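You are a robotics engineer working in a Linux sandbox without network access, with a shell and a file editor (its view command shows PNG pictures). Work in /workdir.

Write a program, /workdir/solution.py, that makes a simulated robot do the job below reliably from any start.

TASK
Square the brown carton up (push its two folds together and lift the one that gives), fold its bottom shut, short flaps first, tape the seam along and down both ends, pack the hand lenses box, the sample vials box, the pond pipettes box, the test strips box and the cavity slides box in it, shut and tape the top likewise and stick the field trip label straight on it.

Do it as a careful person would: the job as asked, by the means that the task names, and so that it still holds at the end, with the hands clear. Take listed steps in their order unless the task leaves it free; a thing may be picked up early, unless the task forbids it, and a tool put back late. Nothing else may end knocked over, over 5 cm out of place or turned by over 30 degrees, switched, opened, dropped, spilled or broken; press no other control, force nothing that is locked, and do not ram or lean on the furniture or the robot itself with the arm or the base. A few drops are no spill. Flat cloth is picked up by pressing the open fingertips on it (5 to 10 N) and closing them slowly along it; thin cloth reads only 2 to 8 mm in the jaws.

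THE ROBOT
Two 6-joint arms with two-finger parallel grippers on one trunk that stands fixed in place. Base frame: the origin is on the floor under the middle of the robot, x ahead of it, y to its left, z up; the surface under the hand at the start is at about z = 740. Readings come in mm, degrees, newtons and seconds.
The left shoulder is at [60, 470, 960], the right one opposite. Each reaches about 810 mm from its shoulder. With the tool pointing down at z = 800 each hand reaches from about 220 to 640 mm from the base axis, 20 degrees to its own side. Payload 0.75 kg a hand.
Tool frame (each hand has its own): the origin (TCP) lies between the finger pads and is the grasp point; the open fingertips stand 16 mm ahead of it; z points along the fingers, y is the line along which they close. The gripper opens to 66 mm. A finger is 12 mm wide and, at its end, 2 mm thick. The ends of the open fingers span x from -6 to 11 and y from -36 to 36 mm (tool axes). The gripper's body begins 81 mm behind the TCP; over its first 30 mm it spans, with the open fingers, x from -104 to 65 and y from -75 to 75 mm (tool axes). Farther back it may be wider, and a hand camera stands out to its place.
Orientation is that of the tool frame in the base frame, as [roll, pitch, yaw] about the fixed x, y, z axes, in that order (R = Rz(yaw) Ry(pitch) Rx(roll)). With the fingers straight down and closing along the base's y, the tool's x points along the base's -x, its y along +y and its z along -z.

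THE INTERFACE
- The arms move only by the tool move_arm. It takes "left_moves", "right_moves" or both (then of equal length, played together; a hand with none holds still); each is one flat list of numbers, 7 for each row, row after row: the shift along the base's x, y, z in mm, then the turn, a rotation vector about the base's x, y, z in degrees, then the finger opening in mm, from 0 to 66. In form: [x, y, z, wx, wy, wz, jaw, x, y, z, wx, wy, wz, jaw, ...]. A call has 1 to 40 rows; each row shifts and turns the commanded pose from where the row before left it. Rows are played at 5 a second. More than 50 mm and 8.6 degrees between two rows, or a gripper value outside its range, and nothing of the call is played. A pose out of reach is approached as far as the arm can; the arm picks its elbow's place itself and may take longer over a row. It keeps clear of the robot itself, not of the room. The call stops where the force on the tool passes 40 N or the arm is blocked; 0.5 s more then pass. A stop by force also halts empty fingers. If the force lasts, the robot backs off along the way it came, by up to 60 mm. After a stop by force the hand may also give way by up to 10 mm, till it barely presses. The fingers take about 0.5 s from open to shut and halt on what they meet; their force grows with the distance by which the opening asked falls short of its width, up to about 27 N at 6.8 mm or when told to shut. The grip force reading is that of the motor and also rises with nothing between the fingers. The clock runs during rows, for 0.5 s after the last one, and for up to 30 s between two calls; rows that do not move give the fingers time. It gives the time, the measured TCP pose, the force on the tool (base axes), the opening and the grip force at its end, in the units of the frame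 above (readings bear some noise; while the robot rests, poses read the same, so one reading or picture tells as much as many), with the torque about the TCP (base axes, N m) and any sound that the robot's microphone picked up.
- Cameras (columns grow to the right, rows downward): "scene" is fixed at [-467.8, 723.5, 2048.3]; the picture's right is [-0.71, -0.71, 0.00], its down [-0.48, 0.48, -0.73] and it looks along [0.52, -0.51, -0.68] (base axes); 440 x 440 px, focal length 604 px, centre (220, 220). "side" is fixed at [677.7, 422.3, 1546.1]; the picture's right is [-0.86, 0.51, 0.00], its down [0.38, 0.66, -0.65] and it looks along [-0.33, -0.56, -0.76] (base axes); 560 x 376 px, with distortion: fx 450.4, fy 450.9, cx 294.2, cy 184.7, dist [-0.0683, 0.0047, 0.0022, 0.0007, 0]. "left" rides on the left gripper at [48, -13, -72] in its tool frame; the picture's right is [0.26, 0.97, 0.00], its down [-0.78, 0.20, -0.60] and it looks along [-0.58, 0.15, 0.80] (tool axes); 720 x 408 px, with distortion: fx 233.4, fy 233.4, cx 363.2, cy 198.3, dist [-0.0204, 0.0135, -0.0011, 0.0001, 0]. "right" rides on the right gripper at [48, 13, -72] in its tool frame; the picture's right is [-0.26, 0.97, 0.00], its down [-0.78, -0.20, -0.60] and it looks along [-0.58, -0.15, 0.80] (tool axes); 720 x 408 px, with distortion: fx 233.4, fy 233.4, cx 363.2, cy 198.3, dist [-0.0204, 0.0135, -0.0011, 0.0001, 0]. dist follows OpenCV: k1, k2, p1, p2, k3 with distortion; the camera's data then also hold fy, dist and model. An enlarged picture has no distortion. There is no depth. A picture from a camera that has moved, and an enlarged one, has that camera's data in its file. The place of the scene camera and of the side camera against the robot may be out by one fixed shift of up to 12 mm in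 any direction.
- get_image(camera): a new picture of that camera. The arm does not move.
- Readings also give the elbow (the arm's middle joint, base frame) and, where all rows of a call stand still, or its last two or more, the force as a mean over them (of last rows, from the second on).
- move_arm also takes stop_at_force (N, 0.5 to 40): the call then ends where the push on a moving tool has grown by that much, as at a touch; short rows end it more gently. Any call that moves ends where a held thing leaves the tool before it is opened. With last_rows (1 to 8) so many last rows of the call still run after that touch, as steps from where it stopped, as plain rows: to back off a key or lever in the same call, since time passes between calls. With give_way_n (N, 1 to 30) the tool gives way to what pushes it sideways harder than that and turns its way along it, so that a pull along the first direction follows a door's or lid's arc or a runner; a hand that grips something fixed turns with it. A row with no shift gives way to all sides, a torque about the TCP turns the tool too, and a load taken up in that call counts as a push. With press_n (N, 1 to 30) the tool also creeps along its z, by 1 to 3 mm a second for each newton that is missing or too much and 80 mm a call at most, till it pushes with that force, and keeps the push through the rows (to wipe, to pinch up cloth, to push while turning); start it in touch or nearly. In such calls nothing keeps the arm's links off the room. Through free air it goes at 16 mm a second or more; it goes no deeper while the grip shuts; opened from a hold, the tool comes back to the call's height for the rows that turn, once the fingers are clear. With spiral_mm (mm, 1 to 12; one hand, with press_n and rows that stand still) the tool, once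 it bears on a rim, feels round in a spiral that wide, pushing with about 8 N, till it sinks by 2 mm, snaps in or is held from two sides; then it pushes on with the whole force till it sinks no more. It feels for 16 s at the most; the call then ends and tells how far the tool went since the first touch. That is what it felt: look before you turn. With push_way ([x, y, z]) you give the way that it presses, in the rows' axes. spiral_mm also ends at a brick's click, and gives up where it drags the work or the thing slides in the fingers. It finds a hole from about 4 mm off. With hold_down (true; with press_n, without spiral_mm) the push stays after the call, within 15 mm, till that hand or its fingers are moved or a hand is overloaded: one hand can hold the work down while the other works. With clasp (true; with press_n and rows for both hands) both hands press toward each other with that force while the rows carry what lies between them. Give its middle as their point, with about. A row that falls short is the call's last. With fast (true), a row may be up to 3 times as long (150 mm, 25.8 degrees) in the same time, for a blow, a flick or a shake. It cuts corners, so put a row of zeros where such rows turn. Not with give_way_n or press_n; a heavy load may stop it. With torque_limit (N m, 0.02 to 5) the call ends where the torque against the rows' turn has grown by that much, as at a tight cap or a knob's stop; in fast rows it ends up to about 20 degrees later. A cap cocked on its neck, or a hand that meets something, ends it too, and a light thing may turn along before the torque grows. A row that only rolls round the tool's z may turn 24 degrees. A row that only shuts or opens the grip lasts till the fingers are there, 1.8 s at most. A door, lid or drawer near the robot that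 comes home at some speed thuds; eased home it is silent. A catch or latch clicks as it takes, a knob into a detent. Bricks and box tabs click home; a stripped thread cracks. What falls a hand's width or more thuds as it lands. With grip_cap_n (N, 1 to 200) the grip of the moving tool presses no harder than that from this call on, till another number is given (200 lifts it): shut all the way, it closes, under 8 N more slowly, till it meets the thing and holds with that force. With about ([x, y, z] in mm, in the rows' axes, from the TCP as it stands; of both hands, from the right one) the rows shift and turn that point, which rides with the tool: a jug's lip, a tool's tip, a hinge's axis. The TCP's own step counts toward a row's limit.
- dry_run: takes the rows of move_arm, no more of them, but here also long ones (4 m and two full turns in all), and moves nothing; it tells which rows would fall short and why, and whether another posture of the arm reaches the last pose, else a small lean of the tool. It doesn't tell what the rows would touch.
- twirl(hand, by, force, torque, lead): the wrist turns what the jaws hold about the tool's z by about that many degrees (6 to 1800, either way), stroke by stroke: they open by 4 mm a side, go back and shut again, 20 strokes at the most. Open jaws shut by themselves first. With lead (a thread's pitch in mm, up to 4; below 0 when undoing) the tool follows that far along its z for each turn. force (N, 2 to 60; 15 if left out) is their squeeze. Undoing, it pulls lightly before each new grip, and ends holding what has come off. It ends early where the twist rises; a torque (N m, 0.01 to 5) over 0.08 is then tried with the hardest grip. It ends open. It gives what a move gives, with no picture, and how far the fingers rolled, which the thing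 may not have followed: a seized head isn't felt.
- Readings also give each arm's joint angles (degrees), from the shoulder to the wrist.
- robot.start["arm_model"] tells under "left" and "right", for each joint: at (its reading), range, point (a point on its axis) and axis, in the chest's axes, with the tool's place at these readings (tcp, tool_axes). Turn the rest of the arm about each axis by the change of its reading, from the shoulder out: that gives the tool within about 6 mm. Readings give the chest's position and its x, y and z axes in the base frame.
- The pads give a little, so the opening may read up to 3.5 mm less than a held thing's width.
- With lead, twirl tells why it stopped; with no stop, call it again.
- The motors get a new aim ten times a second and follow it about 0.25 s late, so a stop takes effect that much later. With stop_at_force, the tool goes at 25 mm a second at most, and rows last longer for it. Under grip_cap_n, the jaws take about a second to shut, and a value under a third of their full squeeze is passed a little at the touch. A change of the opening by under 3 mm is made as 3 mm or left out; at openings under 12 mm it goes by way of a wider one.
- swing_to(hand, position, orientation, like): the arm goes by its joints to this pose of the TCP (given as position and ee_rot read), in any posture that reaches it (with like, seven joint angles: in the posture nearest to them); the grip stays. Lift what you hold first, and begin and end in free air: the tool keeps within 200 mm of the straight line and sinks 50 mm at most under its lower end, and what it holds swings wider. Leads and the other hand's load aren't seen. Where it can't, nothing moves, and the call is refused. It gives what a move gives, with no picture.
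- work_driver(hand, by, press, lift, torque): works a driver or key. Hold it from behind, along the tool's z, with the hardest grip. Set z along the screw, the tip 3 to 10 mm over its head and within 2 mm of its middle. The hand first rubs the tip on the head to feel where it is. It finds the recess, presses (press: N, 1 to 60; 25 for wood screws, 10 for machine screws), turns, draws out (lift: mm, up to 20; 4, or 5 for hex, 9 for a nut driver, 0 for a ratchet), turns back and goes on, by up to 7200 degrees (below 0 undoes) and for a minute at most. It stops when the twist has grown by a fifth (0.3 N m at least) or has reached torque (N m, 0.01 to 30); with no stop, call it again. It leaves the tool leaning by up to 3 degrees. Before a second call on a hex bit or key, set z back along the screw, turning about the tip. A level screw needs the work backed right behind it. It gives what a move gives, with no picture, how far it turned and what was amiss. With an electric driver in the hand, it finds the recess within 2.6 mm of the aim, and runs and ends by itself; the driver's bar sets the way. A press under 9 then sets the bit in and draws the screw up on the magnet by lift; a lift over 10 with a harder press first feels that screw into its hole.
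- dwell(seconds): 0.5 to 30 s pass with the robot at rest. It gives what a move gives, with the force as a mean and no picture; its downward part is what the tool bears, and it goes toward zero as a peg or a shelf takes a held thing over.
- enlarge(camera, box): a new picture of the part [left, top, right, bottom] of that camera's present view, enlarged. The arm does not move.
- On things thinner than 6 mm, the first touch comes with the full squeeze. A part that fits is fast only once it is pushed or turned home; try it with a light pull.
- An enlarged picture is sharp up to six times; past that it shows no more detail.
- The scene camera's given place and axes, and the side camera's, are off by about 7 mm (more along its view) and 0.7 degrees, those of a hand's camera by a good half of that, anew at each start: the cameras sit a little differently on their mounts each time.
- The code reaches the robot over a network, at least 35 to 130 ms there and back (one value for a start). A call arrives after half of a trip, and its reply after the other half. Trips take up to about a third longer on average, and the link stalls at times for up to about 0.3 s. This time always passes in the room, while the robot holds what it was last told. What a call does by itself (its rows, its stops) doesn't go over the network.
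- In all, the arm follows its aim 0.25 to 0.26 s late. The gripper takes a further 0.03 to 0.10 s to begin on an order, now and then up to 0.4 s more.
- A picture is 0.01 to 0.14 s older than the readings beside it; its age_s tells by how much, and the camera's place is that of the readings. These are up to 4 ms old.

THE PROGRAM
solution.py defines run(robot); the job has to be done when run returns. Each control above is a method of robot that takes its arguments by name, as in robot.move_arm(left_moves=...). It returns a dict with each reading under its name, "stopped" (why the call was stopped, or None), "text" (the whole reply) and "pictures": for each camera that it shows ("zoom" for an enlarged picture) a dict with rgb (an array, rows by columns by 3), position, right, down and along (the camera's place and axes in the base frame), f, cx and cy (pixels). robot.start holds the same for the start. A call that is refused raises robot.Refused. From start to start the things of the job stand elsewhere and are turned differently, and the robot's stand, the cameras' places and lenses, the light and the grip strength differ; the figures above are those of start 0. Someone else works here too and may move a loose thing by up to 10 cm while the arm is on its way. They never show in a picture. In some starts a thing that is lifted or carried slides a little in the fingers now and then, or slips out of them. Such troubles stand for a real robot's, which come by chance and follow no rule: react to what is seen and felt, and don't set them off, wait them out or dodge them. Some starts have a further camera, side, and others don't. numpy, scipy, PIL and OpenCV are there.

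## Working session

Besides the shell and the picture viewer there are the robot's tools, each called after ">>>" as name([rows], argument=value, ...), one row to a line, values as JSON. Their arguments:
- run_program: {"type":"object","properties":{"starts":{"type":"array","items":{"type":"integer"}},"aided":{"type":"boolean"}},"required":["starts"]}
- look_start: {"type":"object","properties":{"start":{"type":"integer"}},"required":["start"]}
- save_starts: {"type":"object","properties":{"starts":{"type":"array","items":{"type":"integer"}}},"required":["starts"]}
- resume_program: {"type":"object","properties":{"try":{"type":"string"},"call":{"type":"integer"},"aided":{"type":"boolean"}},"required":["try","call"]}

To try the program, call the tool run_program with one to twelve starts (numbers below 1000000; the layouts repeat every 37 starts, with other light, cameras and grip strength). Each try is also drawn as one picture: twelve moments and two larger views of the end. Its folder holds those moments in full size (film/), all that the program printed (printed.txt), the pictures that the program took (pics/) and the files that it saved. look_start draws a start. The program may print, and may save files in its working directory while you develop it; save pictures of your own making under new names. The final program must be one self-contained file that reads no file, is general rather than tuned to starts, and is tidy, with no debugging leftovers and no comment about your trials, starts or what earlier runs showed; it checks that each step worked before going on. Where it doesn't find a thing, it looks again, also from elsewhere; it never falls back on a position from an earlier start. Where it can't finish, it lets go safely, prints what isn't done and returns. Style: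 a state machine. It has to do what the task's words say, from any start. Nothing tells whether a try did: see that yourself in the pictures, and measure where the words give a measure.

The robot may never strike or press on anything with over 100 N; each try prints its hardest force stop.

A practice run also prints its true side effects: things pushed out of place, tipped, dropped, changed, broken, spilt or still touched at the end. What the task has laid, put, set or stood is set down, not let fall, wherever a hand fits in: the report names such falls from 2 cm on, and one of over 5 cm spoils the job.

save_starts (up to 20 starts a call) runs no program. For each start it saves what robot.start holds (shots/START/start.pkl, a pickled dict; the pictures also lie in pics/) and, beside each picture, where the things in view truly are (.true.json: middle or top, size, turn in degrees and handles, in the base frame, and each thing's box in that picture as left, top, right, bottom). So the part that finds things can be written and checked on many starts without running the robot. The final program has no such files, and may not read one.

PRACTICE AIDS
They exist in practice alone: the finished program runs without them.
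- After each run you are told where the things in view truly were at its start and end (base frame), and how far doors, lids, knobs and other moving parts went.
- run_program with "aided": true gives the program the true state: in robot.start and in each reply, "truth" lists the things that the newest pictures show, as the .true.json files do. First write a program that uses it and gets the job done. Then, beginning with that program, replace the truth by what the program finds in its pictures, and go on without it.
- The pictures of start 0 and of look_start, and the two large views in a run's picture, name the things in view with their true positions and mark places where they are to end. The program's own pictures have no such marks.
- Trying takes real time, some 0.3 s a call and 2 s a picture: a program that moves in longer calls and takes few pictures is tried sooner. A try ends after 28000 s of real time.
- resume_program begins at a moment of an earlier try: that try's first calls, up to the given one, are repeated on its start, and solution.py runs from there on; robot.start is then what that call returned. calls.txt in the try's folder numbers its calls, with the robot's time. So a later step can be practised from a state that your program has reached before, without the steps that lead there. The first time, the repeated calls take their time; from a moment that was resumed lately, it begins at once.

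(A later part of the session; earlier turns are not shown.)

```bash
cd /workdir; sed -n 1,430p src/job.py
```

```text
STEPS = ("square the carton up", "fold the bottom shut", "tape the bottom", *(f"pack the {name} box" for name in BOXES),
         "fold the top shut", "tape the top", "stick the label on straight")
MOST_TRIES = 6


class Job(Worker):
    """The states of the job; each returns the name of the next one."""

    def __init__(self, rig, eyes):
        super().__init__(rig, eyes)
        self.done, self.tries = set(), collections.Counter()
        self.stances, self.carried, self.packed = ["lying"], {}, {}
        self.hang, self.trim, self.firmer = None, np.zeros(3), 0
        self.label_plan, self.stuck = None, None

    def run(self, state="survey"):
        while state:
            mark(self, state)  # dev
            try:
                state = getattr(self, state)()
            except Trouble as trouble:
                print(f"{state}: {trouble}")
                failed(self, state, trouble)  # dev
                self.tries[state, len(self.done)] += 1
                tired = self.tries[state, len(self.done)] >= MOST_TRIES
                state = None if state == "give_up" else "give_up" if tired else "take_stock"
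        undone = [step for step in STEPS if step not in self.done]
        print("Not done: " + ", ".join(undone) if undone else "The job is done.")

    # After a step that has not worked

    def let_go(self):
        """Puts back what the hands hold and takes them away from the work."""
        for hand in HANDS[::-1]:
            if hand in self.carried:
                self.return_box(hand)
            elif hand == "right" and self.hang is not None:
                self.return_gun()
            elif not (self.label_plan and self.label_plan[0] == hand):
                self.draw_back(hand)
            self.busy.discard(hand)
        self.park(*HANDS)

    def give_up(self):
        self.let_go()

    def take_stock(self):
        """Looks how things stand and picks the state to go on with."""
        self.let_go()
        if self.edge is None:
            return "survey"
        guesses = [self.carton.but(stance=stance) for stance in self.stances]

        def any_stance():
            return next(filter(None, (self.eyes.carton(guess, opening=25.0, flaps=25.0) for guess in guesses)), None)

        self.carton = self.find("carton", any_stance, self.carton.pose[:3, 3], 560)
        middle = self.carton.pose[:3, 3]
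        for hand in HANDS:
            any(self.look_out(hand, T) for T in lookouts(hand, middle))
        self.eyes.glance(middle, 560)
        self.carton = self.eyes.carton(self.carton, opening=25.0, flaps=25.0) or self.carton
        self.park(*HANDS)
        self.stances, flaps, end = [self.carton.stance], self.carton.upper, self.carton.end
        for name in list(self.boxes):
            self.find_box(name)
        if self.carton.stance == "lying":
            return "clear_site"
        distance, turn = gap(self.carton.pose, self.carton.but(**self.site(self.carton.stance)).pose)
        if distance > 35 or turn > 12:
            return "bring_back"
        if f"tape the {end}" in self.done:
            if end == "bottom":
                return "turn_upright"
            return "lay_label" if self.label_plan else "fetch_label" if self.stuck is None else "check_label"
        if end == "top" and self.boxes:
            return "splay_flaps"
        if min(flaps["near"], flaps["far"]) > 80:
            return "hold_flaps"
        if flaps["near"] > 25:
            return "fold_near_flap"
        return "brace_carton" if end == "bottom" else "fold_short_flaps"

    def bring_back(self):
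        self.clear(self.work_zone())
        grip = (14 if self.carton.end == "top" else 0, 0, -1)
        dip = 12 if self.carton.end == "top" else -12
        self.carry_carton(self.carton.but(**self.site(self.carton.stance)), grip, (dip, dip), 0)
        return "take_stock"

    # The flat carton

    def survey(self):
        rig, eyes = self.rig, self.eyes
        eyes.seen = []
        for postures in zip(*SURVEY.values()):
            rig.sweep({hand: [vec(*joints)] for hand, joints in zip(SURVEY, postures)}, hold=1)
            eyes.seen += [eyes.look(hand) for hand in HANDS]
        eyes.calibrate_hands()
        self.park(*HANDS)
        middle, flat = vec(400, -150, TABLE), Carton("lying", 0, 0, -90, 2.0)
        self.carton = self.find("carton", lambda: eyes.carton(flat, anywhere=True), middle, 600, fresh=False)
        for name in BOXES:
            self.find_box(name, fresh=False)
        self.gun, self.label = self.find_level("gun", None, fresh=False), self.find_level("label", None, fresh=False)
        mat = self.find("mat", lambda: eyes.mat(self.carton), middle, 600, fresh=False)
        self.edge = mat[0, 3] - 178
        card = panel_blocks(self.carton)
        parts = [("card", card, []), ("mat", moved(MAT_TOP, mat), card), ("white", moved(LABEL_WHITE, self.label), []),
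                 ("red", moved(GUN_HANDLE + GUN_HUB, self.gun), moved(GUN_ROLL, self.gun))]
        parts += [(name, *(moved(blocks, T) for blocks in box_looks(name))) for name, T in self.boxes.items()]
        boxes = np.mean([T[:3, 3] for T in self.boxes.values()], axis=0)
        eyes.calibrate_fixed(parts, [self.carton.pose[:3, 3], self.gun[:3, 3], boxes])
        return "clear_site"

    def site(self, stance):
        """Where both arms can work on the carton."""
        x = max(352.0 if stance == "upright" else 322.0, self.edge + 90)
        if stance == "lying":
            feeder = apply(self.label, [(-62, -27, 0), (62, -27, 0)])[:, 0].min()
            return dict(stance=stance, yaw=-90.0, x=min(x + 25, feeder - 130), y=-195.0)
        return dict(stance=stance, yaw=-90.0, x=x, y=-158.0 if stance == "upright" else -162 - 0.2 * (x - 322))

    def clear_site(self):
        """Moves the boxes that lie in the way, and those that the standing carton would put out of reach."""
        self.clear(self.work_zone(150))
        for name in self.nearest_first():
            if self.remoteness(name) > 610:
                self.shift_box(name, self.free_places(name))
        self.park("left")
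        return "stand_bottom_up" if self.carton.opening > 65 else "drag_carton"

    def drag_carton(self):
        """Slides the flat carton to where both hands can get at its folds."""
        rig, goal = self.rig, self.carton.but(**self.site("lying"))
        for _ in range(4):
            distance, turn = gap(self.carton.pose, goal.pose)
            if distance < 18 and turn < 5:
                return "open_carton"
            F, G = self.carton.foot, goal.foot
            swings = max(0, int(np.ceil((5 * turn - distance) / 100)))
            way = [on_flat_carton(shifted(blend(F, G, t), 25 * Y * np.sin(2 * np.pi * swings * t)), force=8)
                   for t in np.linspace(0, 1, 4 * max(swings, 1) + 1)]
            self.begin("right", [on_flat_carton(F, 70 + self.carton.slant[2])] + way, OPEN)
            self.confirm_carton()
            rig.move(right=on_flat_carton(F, 12), step=15)
            rig.move(right=way[0], step=4, hold=1)
            rig.move(right=way[1:], step=10, turn=3, hold=1)
            rig.move(right=[on_flat_carton(G), on_flat_carton(G, 90)])
            self.find_carton(goal)
        raise Trouble("the flat carton does not follow the hand")

    def open_carton(self):
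        """Pushes the two folds together, lifts the one that gives and bends it past square."""
        rig, F = self.rig, self.carton.foot
        left_end, right_end = -LONG / 2, LONG / 2 + SHORT
        tips = {"left": FINGERTIP, "right": FINGERTIP - Y * OPEN / 2}

        def tip(hand):
            return apply(rig.arms[hand].pose, tips[hand])

        self.begin("left", [chisel("left", F, left_end - 14, z) for z in (45, 0)], SHUT)
        self.begin("right", [chisel("right", F, right_end + 14, 45)] + [raised_fold(F, a) for a in (0, 45, 90, 135)], OPEN)
        self.confirm_carton()
        F = self.carton.foot
        rig.move(left=chisel("left", F, left_end - 14, 8), right=chisel("right", F, right_end + 14, 8), step=15)
        rig.move(left=chisel("left", F, left_end - 14, 0, -6 * Z), right=chisel("right", F, right_end + 14, 0, -6 * Z),
                 step=4, hold=1)
        heights = ((1.5, 4.5), (2.5, 6.0), (0.5, 3.0), (1.5, 4.5))[self.tries["open_carton", 0] % 4]
        FL, FR = (shifted(F, Z * (tip(hand)[2] - MAT + height)) for hand, height in zip(HANDS, heights))
        rig.move(left=[chisel("left", FL, left_end - 12, 3), chisel("left", FL, left_end - 6, 0)],
                 right=[raised_fold(FR, 1, off=12), raised_fold(FR, 0, off=6)], step=4, hold=1)
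        rig.settle(*HANDS, within=0.6)
        rig.move(left=chisel("left", FL, left_end + 1, 0, X * 6), right=raised_fold(FR, 0, 6, off=-1), step=3, hold=1)
        flat = np.linalg.norm(tip("left") - tip("right"))
        rig.move(right=raised_fold(FR, 8, 8, off=-1), step=5)
        rig.move(left=chisel("left", FL, left_end, 0, X * 20), right=raised_fold(FR, 12, 20), step=4, hold=1)
        rig.move(right=[raised_fold(FR, a, 20) for a in (20, 28)], step=8, hold=1)
        log("   span", flat, flat - np.linalg.norm(tip("left") - tip("right")), FL[2, 3] - MAT, FR[2, 3] - MAT)  # dev
        if not 5 < flat - np.linalg.norm(tip("left") - tip("right")) < 20:
            rig.move(left=chisel("left", FL, left_end - 10, 3), right=raised_fold(FR, 15, off=10), step=6)
            raise Trouble("the fold did not give")
        rig.move(left=[chisel("left", FL, left_end, 0, X * 12)] * 4,
                 right=[raised_fold(FR, a, 14) for a in (40, 55, 70, 84)], step=12)
        rig.move(right=raised_fold(FR, 86, 18, 5), step=6)
        self.carton = self.carton.but(opening=85.0, x=F[0, 3], y=F[1, 3])
        rig.move(left=[chisel("left", FL, left_end - 20, 5), chisel("left", FL, left_end - 120, 130)])
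        rig.move(right=[raised_fold(FR, a, push, 6) for a, push in ((95, 18), (105, 16), (120, 12), (134, 10))], step=12)
        rig.move(right=[raised_fold(FR, a, off=off) for a, off in ((125, 0), (110, 0), (95, 0), (85, 8), (75, 70))], step=16)
        self.find_carton(self.carton, opening=15.0)
        if self.carton.opening < 65:
            raise Trouble("the carton has sprung back")
        return "stand_bottom_up"

    def carry_carton(self, end, grip, dips, turn):
        """Clasps the carton by its end walls, turns it about its length and sets it down as `end`."""
        rig, B = self.rig, end.pose

        def stops():
            A, back = self.carton.pose, B @ pose(rot(X, -turn))
            way = [(A, dips[0]), (shifted(A, 12 * Z), dips[0])]
            for t in np.linspace(0, 1, 2 + abs(turn) // 22):
                C = blend(A, back, t) @ pose(rot(X, turn * t))
                lowest = apply(C @ inverse(A), self.carton.corners())[:, 2].min()
                way.append((shifted(C, Z * (MAT + (48 if turn else 14) - lowest)), dips[0] + (dips[1] - dips[0]) * t))
            return way + [(shifted(B, 14 * Z), dips[1])]

        def both(*way, **how):
            return {hand: [clasp(hand, C, grip, dip, **how) for C, dip in way] for hand in HANDS}

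        for hand in HANDS:
            near = clasp(hand, shifted(self.carton.pose, 25 * Z), grip, dips[0], off=50)
            self.begin(hand, [near] + both(*stops())[hand], OPEN - 10 - abs(grip[1]) * 0.4)
        self.confirm_carton()
        way, self.stances = stops(), [end.stance, self.carton.stance]
        rig.move(**both(way[0], off=12), hold=1)
        rig.move(**both(way[0], force=12), step=4, hold=1)
        rig.move(**both(*way[1:], force=12), step=16)
        rig.move(**both((shifted(B, Z), dips[1]), force=12), step=4, hold=1)
        rig.move(**both((shifted(B, Z), dips[1]), off=10), step=5)
        rig.move(**both((shifted(B, 25 * Z), dips[1]), off=55))
        self.find_carton(end)
        self.stances = [end.stance]

    def stand_bottom_up(self):
        self.carry_carton(self.carton.but(opening=90.0, **self.site("bottom up")), (0, 40, -1), (0, -12), -90)
        self.done.add("square the carton up")
        return "brace_carton"

    def brace_carton(self):
        """Creases one short flap inward, where it keeps the walls square."""
        rig, B, start = self.rig, self.carton.rim, self.carton.upper["left"]
        if start > 15:
            return "fold_short_flaps"
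        self.begin("right", [on_flap_top(B, start, 120)] + [on_flap_top(B, a) for a in (start, 55)], OPEN)
        B = self.confirm_carton()
        rig.move(right=on_flap_top(B, start), step=16, hold=1)
        if rig.grip("right", SHUT, grip_cap_n=FULL_GRIP_N) < 1:
            raise Trouble("the short flap is not in the jaws")
        goal = self.carton.but(**self.site("bottom up"))
        G = goal.rim @ pose(None, -X * LONG / 2) @ pose(rot(Z, -6)) @ pose(None, X * LONG / 2)
        rig.move(right=[on_flap_top(blend(B, G, a / 55), a) for a in (10, 20, 30, 40, 48, 55, 55)], step=12, hold=1)
        rig.move(right=[on_flap_top(G, a) for a in (45, 35, 26)], step=12, hold=1)
        rig.grip("right", 24)
        rig.move(right=on_flap_top(G, 26, 120))
        self.find_carton(goal.folded(left=26))
        return "fold_short_flaps"

    def turn_upright(self):
        self.park(*HANDS)
        self.clear(self.work_zone())
        self.carry_carton(self.carton.but(**self.site("upright")), (14, 0, -1), (-12, 12), 180)
        return "splay_flaps"

    def splay_flaps(self):
        """Bends the top flaps outward, two at a time, so that the hand fits between them."""
        rig = self.rig
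        for sides, farthest in ((("left", "right"), (56, 70)), (("near", "far"), (80, 92))):
            if max(self.carton.upper[side] for side in sides) < -18:
                continue

            def both(angles, lift=0.0, force=0.0):
                return {hand: [in_flap(self.carton.rim, side, min(a, most), force * (a > 0), lift) for a in angles]
                        for hand, side, most in zip(HANDS, sides, farthest)}

            arc = np.linspace(-28, max(farthest), 11)
            for hand in HANDS:
                self.begin(hand, both([-28], 60)[hand] + both(arc)[hand], SHUT)
            self.confirm_carton()
            rig.move(**both(arc, force=3), step=12, hold=2)
            rig.move(**both([60, 45, 30]), step=15)
            rig.move(**both([20], 70))
            self.find_carton(self.carton.folded(**{side: -0.6 * (most - 12) for side, most in zip(sides, farthest)}), flaps=15.0)
        if max(self.carton.upper.values()) > -12:
            raise Trouble("a top flap still stands in the way")
        return "pack_boxes"

    # The boxes

    def work_zone(self, beyond=63):
        x = self.site("bottom up")["x"]
        return block(HERE, (x - 90, -420, TABLE - 20), (x + beyond, 135, TABLE + 60))

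    def plan_carry(self, hand, name, T, places, packing=False):
        """A grip that serves on the box at T and at one of the places, or None."""
        others, fingers = self.things(name)[1:], hand_skin(OPEN)

        def free(tool, room):
            return (best_posture(hand, [shifted(tool, 60 * Z), tool])[1] > 3 and apply(tool, fingers)[:, 2].min() > TABLE + 2
                    and all(clearance(apply(shifted(tool, z * Z), fingers), others) > room for z in (0, 20, 40, 60)))

        for grab, held in box_grips(BOXES[name], packing):
            if free(T @ grab, 3):
                for place in places:
                    if (place @ held)[0, 0] < 0 if packing else free(place @ held, 6):
                        return grab, held, place
        return None

    def holds_box(self, hand, name):
        return abs(self.rig.arms[hand].width - BOXES[name][1] + 1) < 5

    def check_held(self, hand):
        name = self.carried[hand][0]
        if not self.holds_box(hand, name):
            raise Trouble(f"the {name} box has left the jaws")

    def take_box(self, hand, name, grab, held):
        rig, size, before = self.rig, BOXES[name], self.boxes[name]
        self.begin(hand, [shifted(before @ grab, 60 * Z), before @ grab], OPEN)
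        self.busy.add(hand)
        self.find_box(name)
        distance, turn = gap(before, self.boxes[name])
        if distance > 14 or turn > 10:
            raise Trouble(f"the {name} box is not where it was")
        pick = self.boxes[name] @ grab
        rig.move(**{hand: shifted(pick, 22 * Z)}, step=20)
        rig.settle(hand, tries=1, within=2.0)
        peek_box(self, hand, name, pick)  # dev
        rig.move(**{hand: pick}, step=10, hold=1)
        rig.settle(hand, tries=1, within=4.0)
        log("   pick", name, rig.arms[hand].pose[:3, 3] - pick[:3, 3])  # dev
        peek_box(self, hand, name, pick)  # dev
        if rig.arms[hand].pose[2, 3] > pick[2, 3] + 9:
            raise Trouble(f"the fingers have landed on the {name} box")
        rig.grip(hand, SHUT, rows=6, grip_cap_n=BOX_GRIP_N)
        if not self.holds_box(hand, name):
            raise Trouble(f"the {name} box is not in the jaws")
        self.carried[hand], self.load[hand] = (name, held), apply(inverse(held), skin(-size / 2, size / 2))
        rig.move(**{hand: [shifted(pick, 12 * Z), shifted(pick, 60 * Z)]}, step=15, hold=1)
        self.check_held(hand)

    def set_box(self, hand, place, over=60.0):
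        """Sets the carried box down at a place, coming from so high over it."""
        rig, (name, held) = self.rig, self.carried[hand]
        self.begin(hand, [shifted(place @ held, over * Z), place @ held], without=[name])
        self.check_held(hand)
        seen = self.eyes.box_in_hand(hand, name, held)
        if seen is not None and np.any(np.array(gap(seen, held)) > (4, 6)):
            held = seen
            self.carried[hand] = name, held
        put = place @ held
        rig.move(**{hand: [shifted(put, over * Z), shifted(put, 40 * Z)]}, step=20, hold=1)
        rig.settle(hand, tries=1, within=1.5)
        rig.move(**{hand: put}, step=8, hold=1)
        if rig.arms[hand].pose[2, 3] > put[2, 3] + 3:
            rig.settle(hand, tries=1)
        log("   put", name, rig.arms[hand].pose[:3, 3] - put[:3, 3])  # dev
        if rig.arms[hand].pose[2, 3] > put[2, 3] + 9:
            raise Trouble(f"something is in the way of the {name} box")
        rig.grip(hand, min(BOXES[name][1] + 8, OPEN), grip_cap_n=FULL_GRIP_N)
        self.boxes[name] = place
        del self.carried[hand], self.load[hand]
        rig.move(**{hand: [shifted(put, 25 * Z), shifted(put, over * Z)]}, step=20)
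        self.busy.discard(hand)

    def return_box(self, hand):
        """Puts the carried box back where it was taken, if it is still in the jaws."""
        arm, (name, _) = self.rig.arms[hand], self.carried[hand]
        with contextlib.suppress(Trouble):
            self.rig.move(**{hand: shifted(arm.goal, Z * np.clip(TABLE + 170 - arm.goal[2, 3], 10, 130))}, step=15)
        arm.restart()
        if self.holds_box(hand, name):
            self.set_box(hand, self.boxes[name])
        else:
            del self.carried[hand], self.load[hand]

    def remoteness(self, name):
        return np.linalg.norm(self.boxes[name][:2, 3] - SHOULDER["left"][:2])

    def nearest_first(self):
        return sorted(self.boxes, key=self.remoteness)

    def free_places(self, name, rows=range(190, 431, 40)):
        """Places for a box on the left, clear of the other things."""
        size, others = BOXES[name], self.things(name)[1:]
        spots = [vec(x, y, TABLE + size[2] / 2) for y in rows for x in np.arange(self.edge + 65, 521, 40)]
        places = [pose(rot(Z, bearing("left", at) + turn), at) for turn in (0, 60, 120) for at in spots]
        top = skin(-size / 2 + size[2] * Z, size / 2)
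        return [T @ pose(rot(Z, turn)) for T in places if clearance(apply(T, top), others) > 35 for turn in (0, 180)]

    def turn_box(self, name):
        """Pushes one end of a box that no grip reaches, so that it comes to point at the left arm."""
        T, size, others = self.boxes[name], BOXES[name], self.things(name)
        for way in box_pushes(T, size):
            if best_posture("left", way)[1] > 0 and min(clearance(apply(P, hand_skin(SHUT)), others) for P in way) > 2:
                self.park("right")
                self.begin("left", way, SHUT)
                self.rig.move(left=way[1:], step=8)
                self.find_box(name)
                return True
        return False

    def shift_box(self, name, places):
        """Carries a box to one of the places, if need be by way of another one or after turning it."""
        ways = [("left", places), ("right", places), ("left", self.free_places(name)),
                ("right", self.free_places(name, range(110, 0, -30)))]
        for _ in range(4):
            plans = ((way, self.plan_carry(way[0], name, self.boxes[name], way[1])) for way in ways)
            (hand, goals), plan = next((found for found in plans if found[1]), (ways[0], None))
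            if plan:
                grab, held, place = plan
                self.park(OTHER[hand])
                self.take_box(hand, name, grab, held)
                self.set_box(hand, place)
                self.find_box(name)
                if goals is places:
                    return
            elif not self.turn_box(name):
                break
        raise Trouble(f"no hand gets at the {name} box")

    def clear(self, zone, but=None):
        """Moves the boxes that lie in a zone to free places."""
        for name in self.nearest_first():
            if name != but and clearance(apply(self.boxes[name], skin(-BOXES[name] / 2, BOXES[name] / 2)), [zone]) < 0:
                self.shift_box(name, self.free_places(name))

    def pack_boxes(self):
        """Packs one box; the left hand first brings it to where the right one can take it upright."""
        name = next((name for name in BOXES if name in self.boxes), None)
        if name is None:
            self.park(*HANDS)
            return "fold_short_flaps"

        def plan(T):
            places = [packed(self.carton.rim, name) @ pose(rot(Z, turn)) for turn in (0, 180)]
            return self.plan_carry("right", name, T, places, packing=True)
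```

```bash
cd /workdir; sed -n 430,839p src/job.py
```

```text
        if not plan(self.boxes[name]):
            relay = vec(max(self.edge + 42, 270), 70, TABLE + BOXES[name][2] / 2)
            self.clear(block(pose(None, relay), (-58, -70, -30), (58, 70, 30)), but=name)
            spots = [pose(rot(Z, yaw), relay + (x, y, 0)) for x, y in ((0, 0), (0, -8), (0, 10), (-10, 0)) for yaw in (85, 110, 60)]
            self.shift_box(name, [T @ pose(rot(Z, turn)) for T in spots if plan(T) for turn in (0, 180)])
        if not plan(self.boxes[name]):
            raise Trouble(f"the right hand cannot take the {name} box")
        grab, held, place = plan(self.boxes[name])
        self.park("left")
        self.take_box("right", name, grab, held)
        place = inverse(self.carton.rim) @ place
        self.set_box("right", self.confirm_carton() @ place, 125.0)
        self.measure_carton()
        if not self.eyes.box_shows(name, self.boxes[name]):
            raise Trouble(f"the {name} box does not show in the carton")
        self.packed[name] = self.boxes.pop(name)
        self.done.add(f"pack the {name} box")
        peek(self)  # dev
        return "pack_boxes"

    # Shutting the upper end

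    def fold_short_flaps(self):
        """Folds both short flaps in, and leaves the right fingers standing between their edges to hold them."""
        rig, flaps = self.rig, self.carton.upper
        left, right = flaps["left"], flaps["right"]
        w, shares = np.interp(flaps["far"], [-45, 0], [33, 19]), np.linspace(0, 1, 10)

        def arcs(B):
            return ([on_left_flap(B, a, force=np.interp(a - left, [0, 20], [0, 5])) for a in left + shares * (93 - left)],
                    [on_right_flap(B, a, w, force=np.interp(a - right, [0, 20], [0, 4.5])) for a in right + shares * (93 - right)])

        B = self.carton.rim
        lefts, rights = arcs(B)
        self.begin("left", [on_left_flap(B, left, 45)] + lefts, 30.0)
        self.begin("right", [shifted(on_right_flap(B, right, w, 14), 50 * Z)] + rights + [wedge(B, OPEN / 2, -36, w=w)], OPEN)
        B = self.confirm_carton()
        lefts, rights = arcs(B)
        rig.move(left=on_left_flap(B, left, 6), right=on_right_flap(B, right, w, 6), step=15, hold=1)
        rig.settle(*HANDS)
        rig.move(left=lefts, right=rights, step=9, hold=1)
        B = self.measure_carton(self.carton.folded(left=100, right=100))
        rig.move(right=[wedge(B, u, z, -5 * Z, w) for u, z in ((42, -16), (31, -24), (31, -35))], step=5, hold=1)
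        depth = apply(inverse(B) @ rig.right.pose, FINGERTIP)[2]
        log("   tip", apply(inverse(B) @ rig.right.pose, FINGERTIP))  # dev
        if depth > -22:
            raise Trouble("the short flaps do not go down")
        B = self.measure_carton()
        rig.move(right=wedge(B, OPEN / 2, -31, -4 * Z, w), step=4, hold=1)
        self.exits["right"] = [(54, [wedge(B, OPEN / 2, z, w=w) for z in (-20, 100)])]
        rig.move(left=[on_left_flap(B, 85, 10), shifted(on_left_flap(B, 60, 50), 40 * Z)], step=15)
        self.measure_carton()
        self.busy.add("right")
        return "fold_near_flap"

    def pinch_long_flap(self, hand, angle):
        B = self.carton.rim
        self.begin(hand, [on_long_flap(hand, B, angle, 150, 65)] + [on_long_flap(hand, B, a) for a in (angle, 30, 78)], 44.0)
        self.rig.move(**{hand: [on_long_flap(hand, B, angle, 125), on_long_flap(hand, B, angle)]}, step=20, hold=1)
        self.rig.settle(hand, tries=1, within=1.5)
        width = self.rig.grip(hand, SHUT, grip_cap_n=FULL_GRIP_N)
        log("   pinch", hand, width)  # dev
        if width < 1:
            raise Trouble("the long flap is not in the jaws")
        self.exits[hand] = [(SHUT, [on_long_flap(hand, B, a) for a in (68, 58, 48)]),
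                            (24, [on_long_flap(hand, B, 48, 130), shifted(on_long_flap(hand, B, 48, 150), 40 * Z)])]

    def fold_near_flap(self):
        """Folds the near long flap over the short ones: by its edge while the carton is light, else by a push."""
        rig, B, near = self.rig, self.carton.rim, self.carton.upper["near"]
        w, wedged = np.interp(self.carton.upper["far"], [-45, 0], [36, 24]), "right" in self.busy
        if self.carton.end == "bottom":
            self.pinch_long_flap("left", near)
            arc = [on_long_flap("left", B, a) for a in np.linspace(near, 78, 8)[1:]]
        else:
            arc = [on_near_flap(B, a, force=np.interp(a - near, [0, 20], [0, 4.5])) for a in np.linspace(near, 90, 11)]
            self.begin("left", [shifted(on_near_flap(B, near, 22), 60 * Z)] + arc, SHUT)
            rig.move(left=on_near_flap(B, near, 14), step=20)
        if wedged:
            rig.move(right=wedge(B, OPEN / 2, -29, -4 * Z, w, 12), step=4, turn=2)
        rig.move(left=arc, step=8, hold=1)
        self.carton = self.carton.folded(near=78, left=88, right=88)
        peek(self)  # dev
        if wedged:
            rig.move(right=wedge(B, OPEN / 2, -20, w=w), jaw={"right": 54}, step=3)
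            self.exits["right"] = [(54, wedge(B, OPEN / 2, 100, w=w))]
            self.leave("right")
        self.busy.clear()
        self.measure_carton(flaps=25.0)
        if min(self.carton.upper[side] for side in ("left", "right")) < 45 or self.carton.upper["near"] < 50:
            raise Trouble("the near flap does not lie over the short ones")
        return "fold_far_flap"

    def fold_far_flap(self):
        rig, B, far = self.rig, self.carton.rim, self.carton.upper["far"]
        self.pinch_long_flap("right", far)
        rig.move(right=[on_long_flap("right", B, a) for a in np.linspace(far, 78, 11)[1:]], step=10, hold=1)
        if "left" in self.exits:
            self.leave("left")
        else:
            rig.move(left=shifted(rig.left.pose, 70 * Z), step=15)
        self.carton = self.carton.folded(near=45, far=45)
        self.begin("left", [holding_down(B, 12, z) for z in (75, 0)], SHUT)
        rig.move(left=holding_down(B, 12, 12, -4 * Z), step=10)
        del self.exits["right"]
        rig.grip("right", 10)
        rig.move(right=on_long_flap("right", B, 78, 150), step=10)
        rig.move(left=holding_down(B, 12, 0, -12 * Z), right=shifted(on_long_flap("right", B, 78, 170), 90 * Z), step=20, hold=1)
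        return "check_flaps"

    def hold_flaps(self):
        B = self.carton.rim
        self.begin("left", [holding_down(B, 12, z) for z in (75, 0)], SHUT)
        self.rig.move(left=[holding_down(B, 12, 15), holding_down(B, 12, 0, -12 * Z)], step=10, hold=1)
        return "check_flaps"

    def check_flaps(self):
        self.busy.add("left")
        B = self.measure_carton(self.carton.with_flaps((90, 90, 90, 90)), flaps=25.0)
        proud = self.rig.left.pose[2, 3] - holding_down(B, 12)[2, 3]
        log("   proud", proud)  # dev
        if proud > 8 or not self.carton.shut:
            raise Trouble("the flaps do not lie flat")
        self.carton = self.carton.with_flaps((90, 90, 90, 90))
        self.done.add(f"fold the {self.carton.end} shut")
        return "fetch_gun"

    # The tape

    @property
    def hold(self):
        """The gun's pose in the right tool frame, but for its play between the pads."""
        return gun_in_hand(*(self.hang * (1, 0, 1, 1, 1)))

    def watch_gun(self, unsure=False):
        if abs(self.rig.right.width - 22) > 4:
            raise Trouble("the gun has left the jaws")
        hang = self.eyes.gun_in_hand(self.hang, unsure)
        if hang is not None:
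            self.hang, self.load["right"] = hang, apply(gun_in_hand(*hang), GUN_SKIN)
        elif unsure:
            raise Trouble("the gun does not show in the jaws")

    def lift_gun(self, rearward):
        """Lifts the gun about its nose with a light grip, so that it swings in the jaws till it hangs well for taping."""
        rig = self.rig

        def way(G):
            G, back = G @ pose(None, -rearward * X), max(G[0, 3] - 370, 60)
            return [*(lifting_gun(G, 0, lift=z) for z in (110, 40, 2)), *(lifting_gun(G, a, a / 3) for a in range(10, 61, 10)),
                    lifting_gun(G, 60, 20, 32), *(lifting_gun(G, 60, lean, 110, back) for lean in (24, 32, 40, 48))]

        self.begin("right", way(self.gun), 45.0)
        self.gun = self.find_level("gun", self.gun)
        poses = way(self.gun)
        self.begin("right", poses, 45.0)
        rig.move(right=poses[1:3], step=20, hold=1)
        rig.settle("right", tries=1, within=2.0)
        if abs(rig.grip("right", SHUT, rows=6, grip_cap_n=GUN_SWING_N) - 22) > 3:
            raise Trouble("the gun's handle is not in the jaws")
        self.hang = vec(14, 0, 0, 0, 0)
        rig.move(right=poses[3:9], step=20, turn=3)
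        rig.move(right=poses[9], step=5)
        rig.move(right=poses[10], step=12, turn=2)
        for T in poses[11:]:
            rig.move(right=T, turn=1.5, hold=3)
            self.watch_gun(unsure=True)
            if self.hang[0] > 17:
                break
        rig.grip("right", SHUT, rows=6, grip_cap_n=FULL_GRIP_N)
        self.watch_gun()

    def fetch_gun(self):
        for rearward in (4, 8, 6):
            self.lift_gun(rearward)
            if 12 < self.hang[0] < 33:
                return "tape_left_wall"
            self.return_gun()
        raise Trouble("the gun does not hang well in the jaws")

    def gun_at(self, u, z, rake, push=0.0, way=0.0):
        """The gun with its roller at (u, z), and its push: toward the right, turned down by `way` degrees."""
        B = self.carton.rim
        return gun_on_seam(B, u, z, rake), B[:3, :3] @ rot(Y, way) @ X * (push + self.firmer * (push > 0))

    def roll(self, *stops, step=8, braced=False):
        """Takes the roller through such stops, and trims the commands that follow by what it misses of the last."""
        rig, B = self.rig, self.carton.rim
        guns = [self.gun_at(*stop) for stop in stops]
        against = [bracing(B, force=np.linalg.norm(force)) for _, force in guns] if braced else None
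        rig.move(left=against, right=[carrying_gun(shifted(G, self.trim), self.hold, force) for G, force in guns],
                 step=step, turn=4, hold=1)
        (G, force), roller = guns[-1], apply(self.hold, GUN_ROLLER)
        miss = apply(holding_gun(G, self.hold, force), roller) - apply(rig.right.pose, roller)
        log("   miss", B[:3, :3].T @ miss, B[:3, :3].T @ self.trim, self.firmer, end=" ")  # dev
        trace_gun(self, stops[-1], B)  # dev
        miss -= force * (miss @ force) / max(force @ force, 1e-6)
        if np.linalg.norm(miss) > 22:
            raise Trouble("something holds the tape gun up")
        self.trim = np.clip(self.trim + 0.7 * miss, -14, 14)

    def lay_tape(self, *stops, **how):
        """Rolls to each stop, and presses harder at the last one till the tape is heard to take."""
        self.rig.sounds.clear()
        DEV["heard"] = 0  # dev
        for stop in stops:
            self.roll(stop, **how)
        while "rip" not in self.rig.sounds and self.firmer < 3:
            self.firmer += 1
            self.roll(stops[-1], **how)

    def hover(self, *stops, **how):
        """Takes the roller through free air, and trims its place at the last stop."""
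        self.firmer = min(self.tries["check_tape", len(self.done)], 2)
        self.roll(*stops, **how)
        self.roll(stops[-1])

    def tape_left_wall(self):
        """Sets the roller on the left wall, rolls it up and sets it on the seam."""
        rig, end, top = self.rig, ROLLER_END, ROLLER_TOP
        self.trim = 25 * self.carton.rim[:3, 1]
        over = [self.gun_at(*stop) for stop in ((190, 55, 62), (0, 70, 55), (-90, 60, 55))]
        rig.move(right=[carrying_gun(shifted(G, self.trim), self.hold, force) for G, force in over], step=24, turn=4)
        self.trim = np.zeros(3)
        self.roll((-end - 25, 25, 64), (-end - 22, -20, 78), step=24)
        self.watch_gun(unsure=True)
        B = self.confirm_carton(flaps=0.0)
        self.hover((-end - 10, -46, 83), step=10)
        if self.carton.end == "bottom":
            rig.move(left=holding_down(B, 12, 0, vec(-2, 0, -19)))
        self.lay_tape((-end, -46, 83, 6), step=3)
        self.roll((-end, -46, 83, 6))
        self.lay_tape((-end, -26, 81, 6), (-end, -6, 78, 6), step=4)
        self.hover((-end - 3, 0, 78), (-end - 2, top + 6, 77), (-106, top + 9, 76), (-91, top + 8, 75), step=6)
        self.lay_tape((-90, top, 75, 9, 90), step=4)
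        self.watch_gun()
        u, w, z = apply(inverse(self.measure_carton(flaps=0.0)) @ rig.right.pose @ gun_in_hand(*self.hang), GUN_ROLLER)
        log("   roller", u, w, z)  # dev
        if u < -106 or abs(w) > 16 or z > top + 10:
            raise Trouble("the roller does not stand on the seam")
        return "tape_seam"

    def tape_seam(self):
        """Rolls the tape along the seam, while the left hand holds the carton beside it."""
        rig, B = self.rig, self.carton.rim
        rig.move(left=[holding_down(B, 12, 0, -3 * Z), holding_down(B, 12, 20), holding_down(B, -48, 25),
                       holding_down(B, -48, 0, -12 * Z)], step=12, hold=1)
        for u, rake, push in ((-65, 67, 10), (-40, 58, 10), (-10, 48, 9.5), (20, 39, 9), (48, 29, 9), (74, 18, 8)):
            self.lay_tape((u, ROLLER_TOP, rake, push, 90))
        rig.move(left=[holding_down(B, -48, 0, -3 * Z), holding_down(B, -48, 45)])
        return "tape_right_wall"

    def tape_right_wall(self):
        """Rolls the tape to the seam's end and down the right wall, and cuts it there; the left hand backs the carton."""
        rig, end, top = self.rig, ROLLER_END, ROLLER_TOP
        self.begin("left", [bracing(self.carton.rim, off, z) for off, z in ((25, 60), (0, 0))], SHUT)
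        self.watch_gun()
        B = self.confirm_carton(flaps=0.0)
        rig.move(left=[bracing(B, 20), bracing(B, 3)], step=15)
        self.lay_tape((97, top, 13, 8, 90), step=5)
        self.hover((100, top + 3, 12), (end + 2, top + 2, 12), (end + 9, top - 4, 12), step=6)
        self.roll((end + 9, -10, 12), step=6)
        self.lay_tape((end, -12, 13, 7, 180), step=3, braced=True)
        self.lay_tape((end, -32, 18, 7, 180), (end, -51, 24, 7, 180), step=4, braced=True)
        for stop in ((end, -52, 40, 6, 180), (end, -54, 54, 4.5, 180), (end + 2, -54, 62, 4, 180)):
            self.roll(stop, braced=True)
        rig.move(left=bracing(B, 8), right=carrying_gun(gun_on_seam(B, end + 12, -52, 60), self.hold, 0 * Z), step=5)
        rig.move(left=[bracing(B, 20), bracing(B, 30, 60)], step=15, turn=4,
                 right=[carrying_gun(gun_on_seam(B, *stop), self.hold, 0 * Z) for stop in ((end + 30, -50, 60), (end + 60, 20, 70))])
        self.busy.clear()
        return "put_gun_back"

    def return_gun(self):
        """Takes the gun away from the carton and lays it where it was, if it is still in the jaws."""
        rig, G = self.rig, self.gun
        lean = max(self.hang[0] + 20, 20)
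        first = 90 + self.hang[0] - lean

        def lowering(angle, lift=0.0):
            T = lifting_gun(G, angle, lean * angle / first, lift)
            return shifted(T, -self.hang[3] * rot(G[:3, 1], angle) @ G[:3, 0])

        if clearance(apply(rig.right.goal @ self.hold, GUN_SKIN), self.things("gun")) < 25:
            with contextlib.suppress(Trouble):
                rig.move(right=shifted(rig.right.goal, 70 * Z), step=12)
            rig.right.restart()
        if abs(rig.right.width - 22) < 4:
            self.begin("right", [lowering(first, 70), lowering(first), lowering(0)], without=["gun"])
            rig.move(right=lowering(first, 14), step=16)
            rig.move(right=[lowering(a, 4) for a in np.linspace(first, 0, 8)], step=14, hold=1)
            rig.settle("right", tries=1, within=3.0)
            rig.grip("right", 45)
            rig.move(right=lowering(0, 110))
        self.hang = None
        self.load.pop("right", None)

    def put_gun_back(self):
        self.return_gun()
        self.gun = self.find_level("gun", self.gun)
        return "check_tape"

    def check_tape(self):
        """Looks at both end walls and at the seam between them."""
        self.park("left")
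        self.eyes.seen = []
        for hand in HANDS:
            self.begin(hand, [facing_end_wall(hand, self.carton.rim)], OPEN)
            self.eyes.glance(self.carton.rim[:3, 3], 360, keep=True)
        self.carton = self.eyes.carton(self.carton, flaps=25.0, doubt=5.0) or self.carton
        bare = self.eyes.bare_places(self.carton)
        if bare or not self.carton.shut:
            raise Trouble("the tape does not hold " + (", ".join(bare) or "the flaps"))
        self.carton = self.carton.with_flaps((90, 90, 90, 90))
        self.done.add(f"tape the {self.carton.end}")
        return "turn_upright" if self.carton.end == "bottom" else "fetch_label"

    # The label

    def plan_label(self):
        """A hand, a grip and a side of the seam that serve at the feeder and on the carton."""
        B, fingers = self.carton.rim, hand_skin(LABEL_JAW)
        at_feeder, at_carton = self.things("label"), self.things()
        for grip in label_grips():
            taking = [round_label(self.label, grip, 45), round_label(self.label, grip), holding_label(self.label, grip, 85, 45)]
            if min(clearance(apply(T, fingers), at_feeder) for T in taking) < 3:
                continue
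            for hand, w in itertools.product(HANDS[::-1], (34, -34)):
                L = label_place(B, hand, w)
                laying = [holding_label(L, grip, 100), holding_label(L, grip), holding_label(L, grip, 40, 50)]
                pressing = [on_label(OTHER[hand], L, y, z) for y, z in ((90, 60), (-6, 0))]
                if (min(best_posture(*way)[1] for way in ((hand, taking), (hand, laying), (OTHER[hand], pressing))) > 3
                        and clearance(apply(laying[1], HAND_SKIN), at_carton) > 5):
                    return hand, grip, w
        raise Trouble("no hand can take the label")

    def fetch_label(self):
        """Pinches the end of the label that stands out from the feeder, and peels the label off."""
        rig = self.rig
        self.park(*HANDS)
        self.label = before = self.find_level("label", self.label)
        hand, grip, w = self.plan_label()
        log("   label plan", hand, w, grip[0], grip[1][:3, 2] * 10)  # dev
        self.begin(hand, [round_label(before, grip, back) for back in (45, 0)], LABEL_JAW)
        self.busy.add(hand)
        self.label = L = self.find_level("label", before)
        if gap(before, L)[0] > 14:
            raise Trouble("the label is not where it was")
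        rig.move(**{hand: [round_label(L, grip, back) for back in (20, 0)]}, step=8, hold=1)
        rig.settle(hand)
        rig.move(**{hand: holding_label(L, grip, 2)}, jaw={hand: 14}, step=4, hold=1)
        rig.grip(hand, SHUT, grip_cap_n=FULL_GRIP_N)
        peek_label(self, hand)  # dev
        rig.move(**{hand: [holding_label(L, grip, *at) for at in ((15, 2), (45, 20), (85, 45))]}, step=8)
        self.eyes.glance(L[:3, 3], 300)
        if self.eyes.label_at(L) is not None:
            raise Trouble("the label is still on the feeder")
        self.label_plan, self.load[hand] = (hand, grip, w), apply(inverse(grip[1]), skin(-LABEL_HALF - 12 * Z, LABEL_HALF))
        return "lay_label"

    def lay_label(self):
        """Lays the label on the carton, far end first."""
        rig, (hand, grip, w) = self.rig, self.label_plan
        L, other = label_place(self.carton.rim, hand, w), OTHER[hand]
        self.busy.add(hand)
        self.begin(hand, [holding_label(L, grip, height) for height in (100, 0)])
        self.begin(other, [on_label(other, L, y, z) for y, z in ((90, 60), (-6, 0))], SHUT)
        L = label_place(self.confirm_carton(flaps=0.0), hand, w)
        pinch = self.find("label", lambda: self.eyes.label_in_hand(hand, grip[1]), rig.arms[hand].pose[:3, 3], 260)
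        grip = grip[0], pinch
        self.begin(other, [on_label(other, L, y, z) for y, z in ((90, 60), (-6, 0))], SHUT)
        rig.move(**{hand: holding_label(L, grip, 75)}, step=10, hold=1)
        rig.settle(hand)
        rig.move(**{hand: [holding_label(L, grip, height) for height in (60, 45, 30, 15, 3)]}, step=4, hold=1)
        self.label_plan = hand, grip, w
        peek_label(self, hand)  # dev
        return "press_label"

    def dab(self, hand, L, places):
        for y in places:
            self.rig.move(**{hand: [self.rig.arms[hand].goal if y == places[0] else on_label(hand, L, y + 8, 10),
                                    on_label(hand, L, y, 10)]}, step=12)
            self.rig.move(**{hand: on_label(hand, L, y, force=8)}, step=5, hold=2)

    def press_label(self):
        """The other hand presses the label on and holds it while the fingers come free; they then press their end on."""
        rig, (hand, grip, w) = self.rig, self.label_plan
        L, other = label_place(self.carton.rim, hand, w), OTHER[hand]
        self.label_plan, self.stuck = None, inverse(self.carton.rim) @ L
        del self.load[hand]
        self.dab(other, L, (42, 26, 10, -5))
        rig.grip(hand, 12)
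        rig.move(**{hand: [holding_label(L, grip, 1, back) for back in (8, 36)]}, step=3, hold=1)
        rig.move(**{hand: holding_label(L, grip, 40, 50)}, step=8)
        peek_label(self, hand)  # dev
        rig.move(**{other: [on_label(other, L, -5, 10), on_label(other, L, 60, 60)]}, step=12)
        self.busy.clear()
        self.park(other)
        self.begin(hand, [on_label(hand, L, -10, z) for z in (50, 0)], SHUT)
        self.dab(hand, L, (-10, -26, -42))
        rig.move(**{hand: [on_label(hand, L, -42, z) for z in (10, 60)]}, step=12)
        return "check_label"

    def check_label(self):
        self.park(*HANDS)
        B = self.measure_carton(flaps=0.0)
        L = self.find("label", lambda: self.eyes.label_at(B @ self.stuck), B[:3, 3], 300)
        log("   label on carton", apply(inverse(B), L[:3, 3]), wrap(yaw_of(L) - yaw_of(B), 90))  # dev
        if abs(wrap(yaw_of(L) - yaw_of(B), 90)) < 5:
            self.done.add("stick the label on straight")
```

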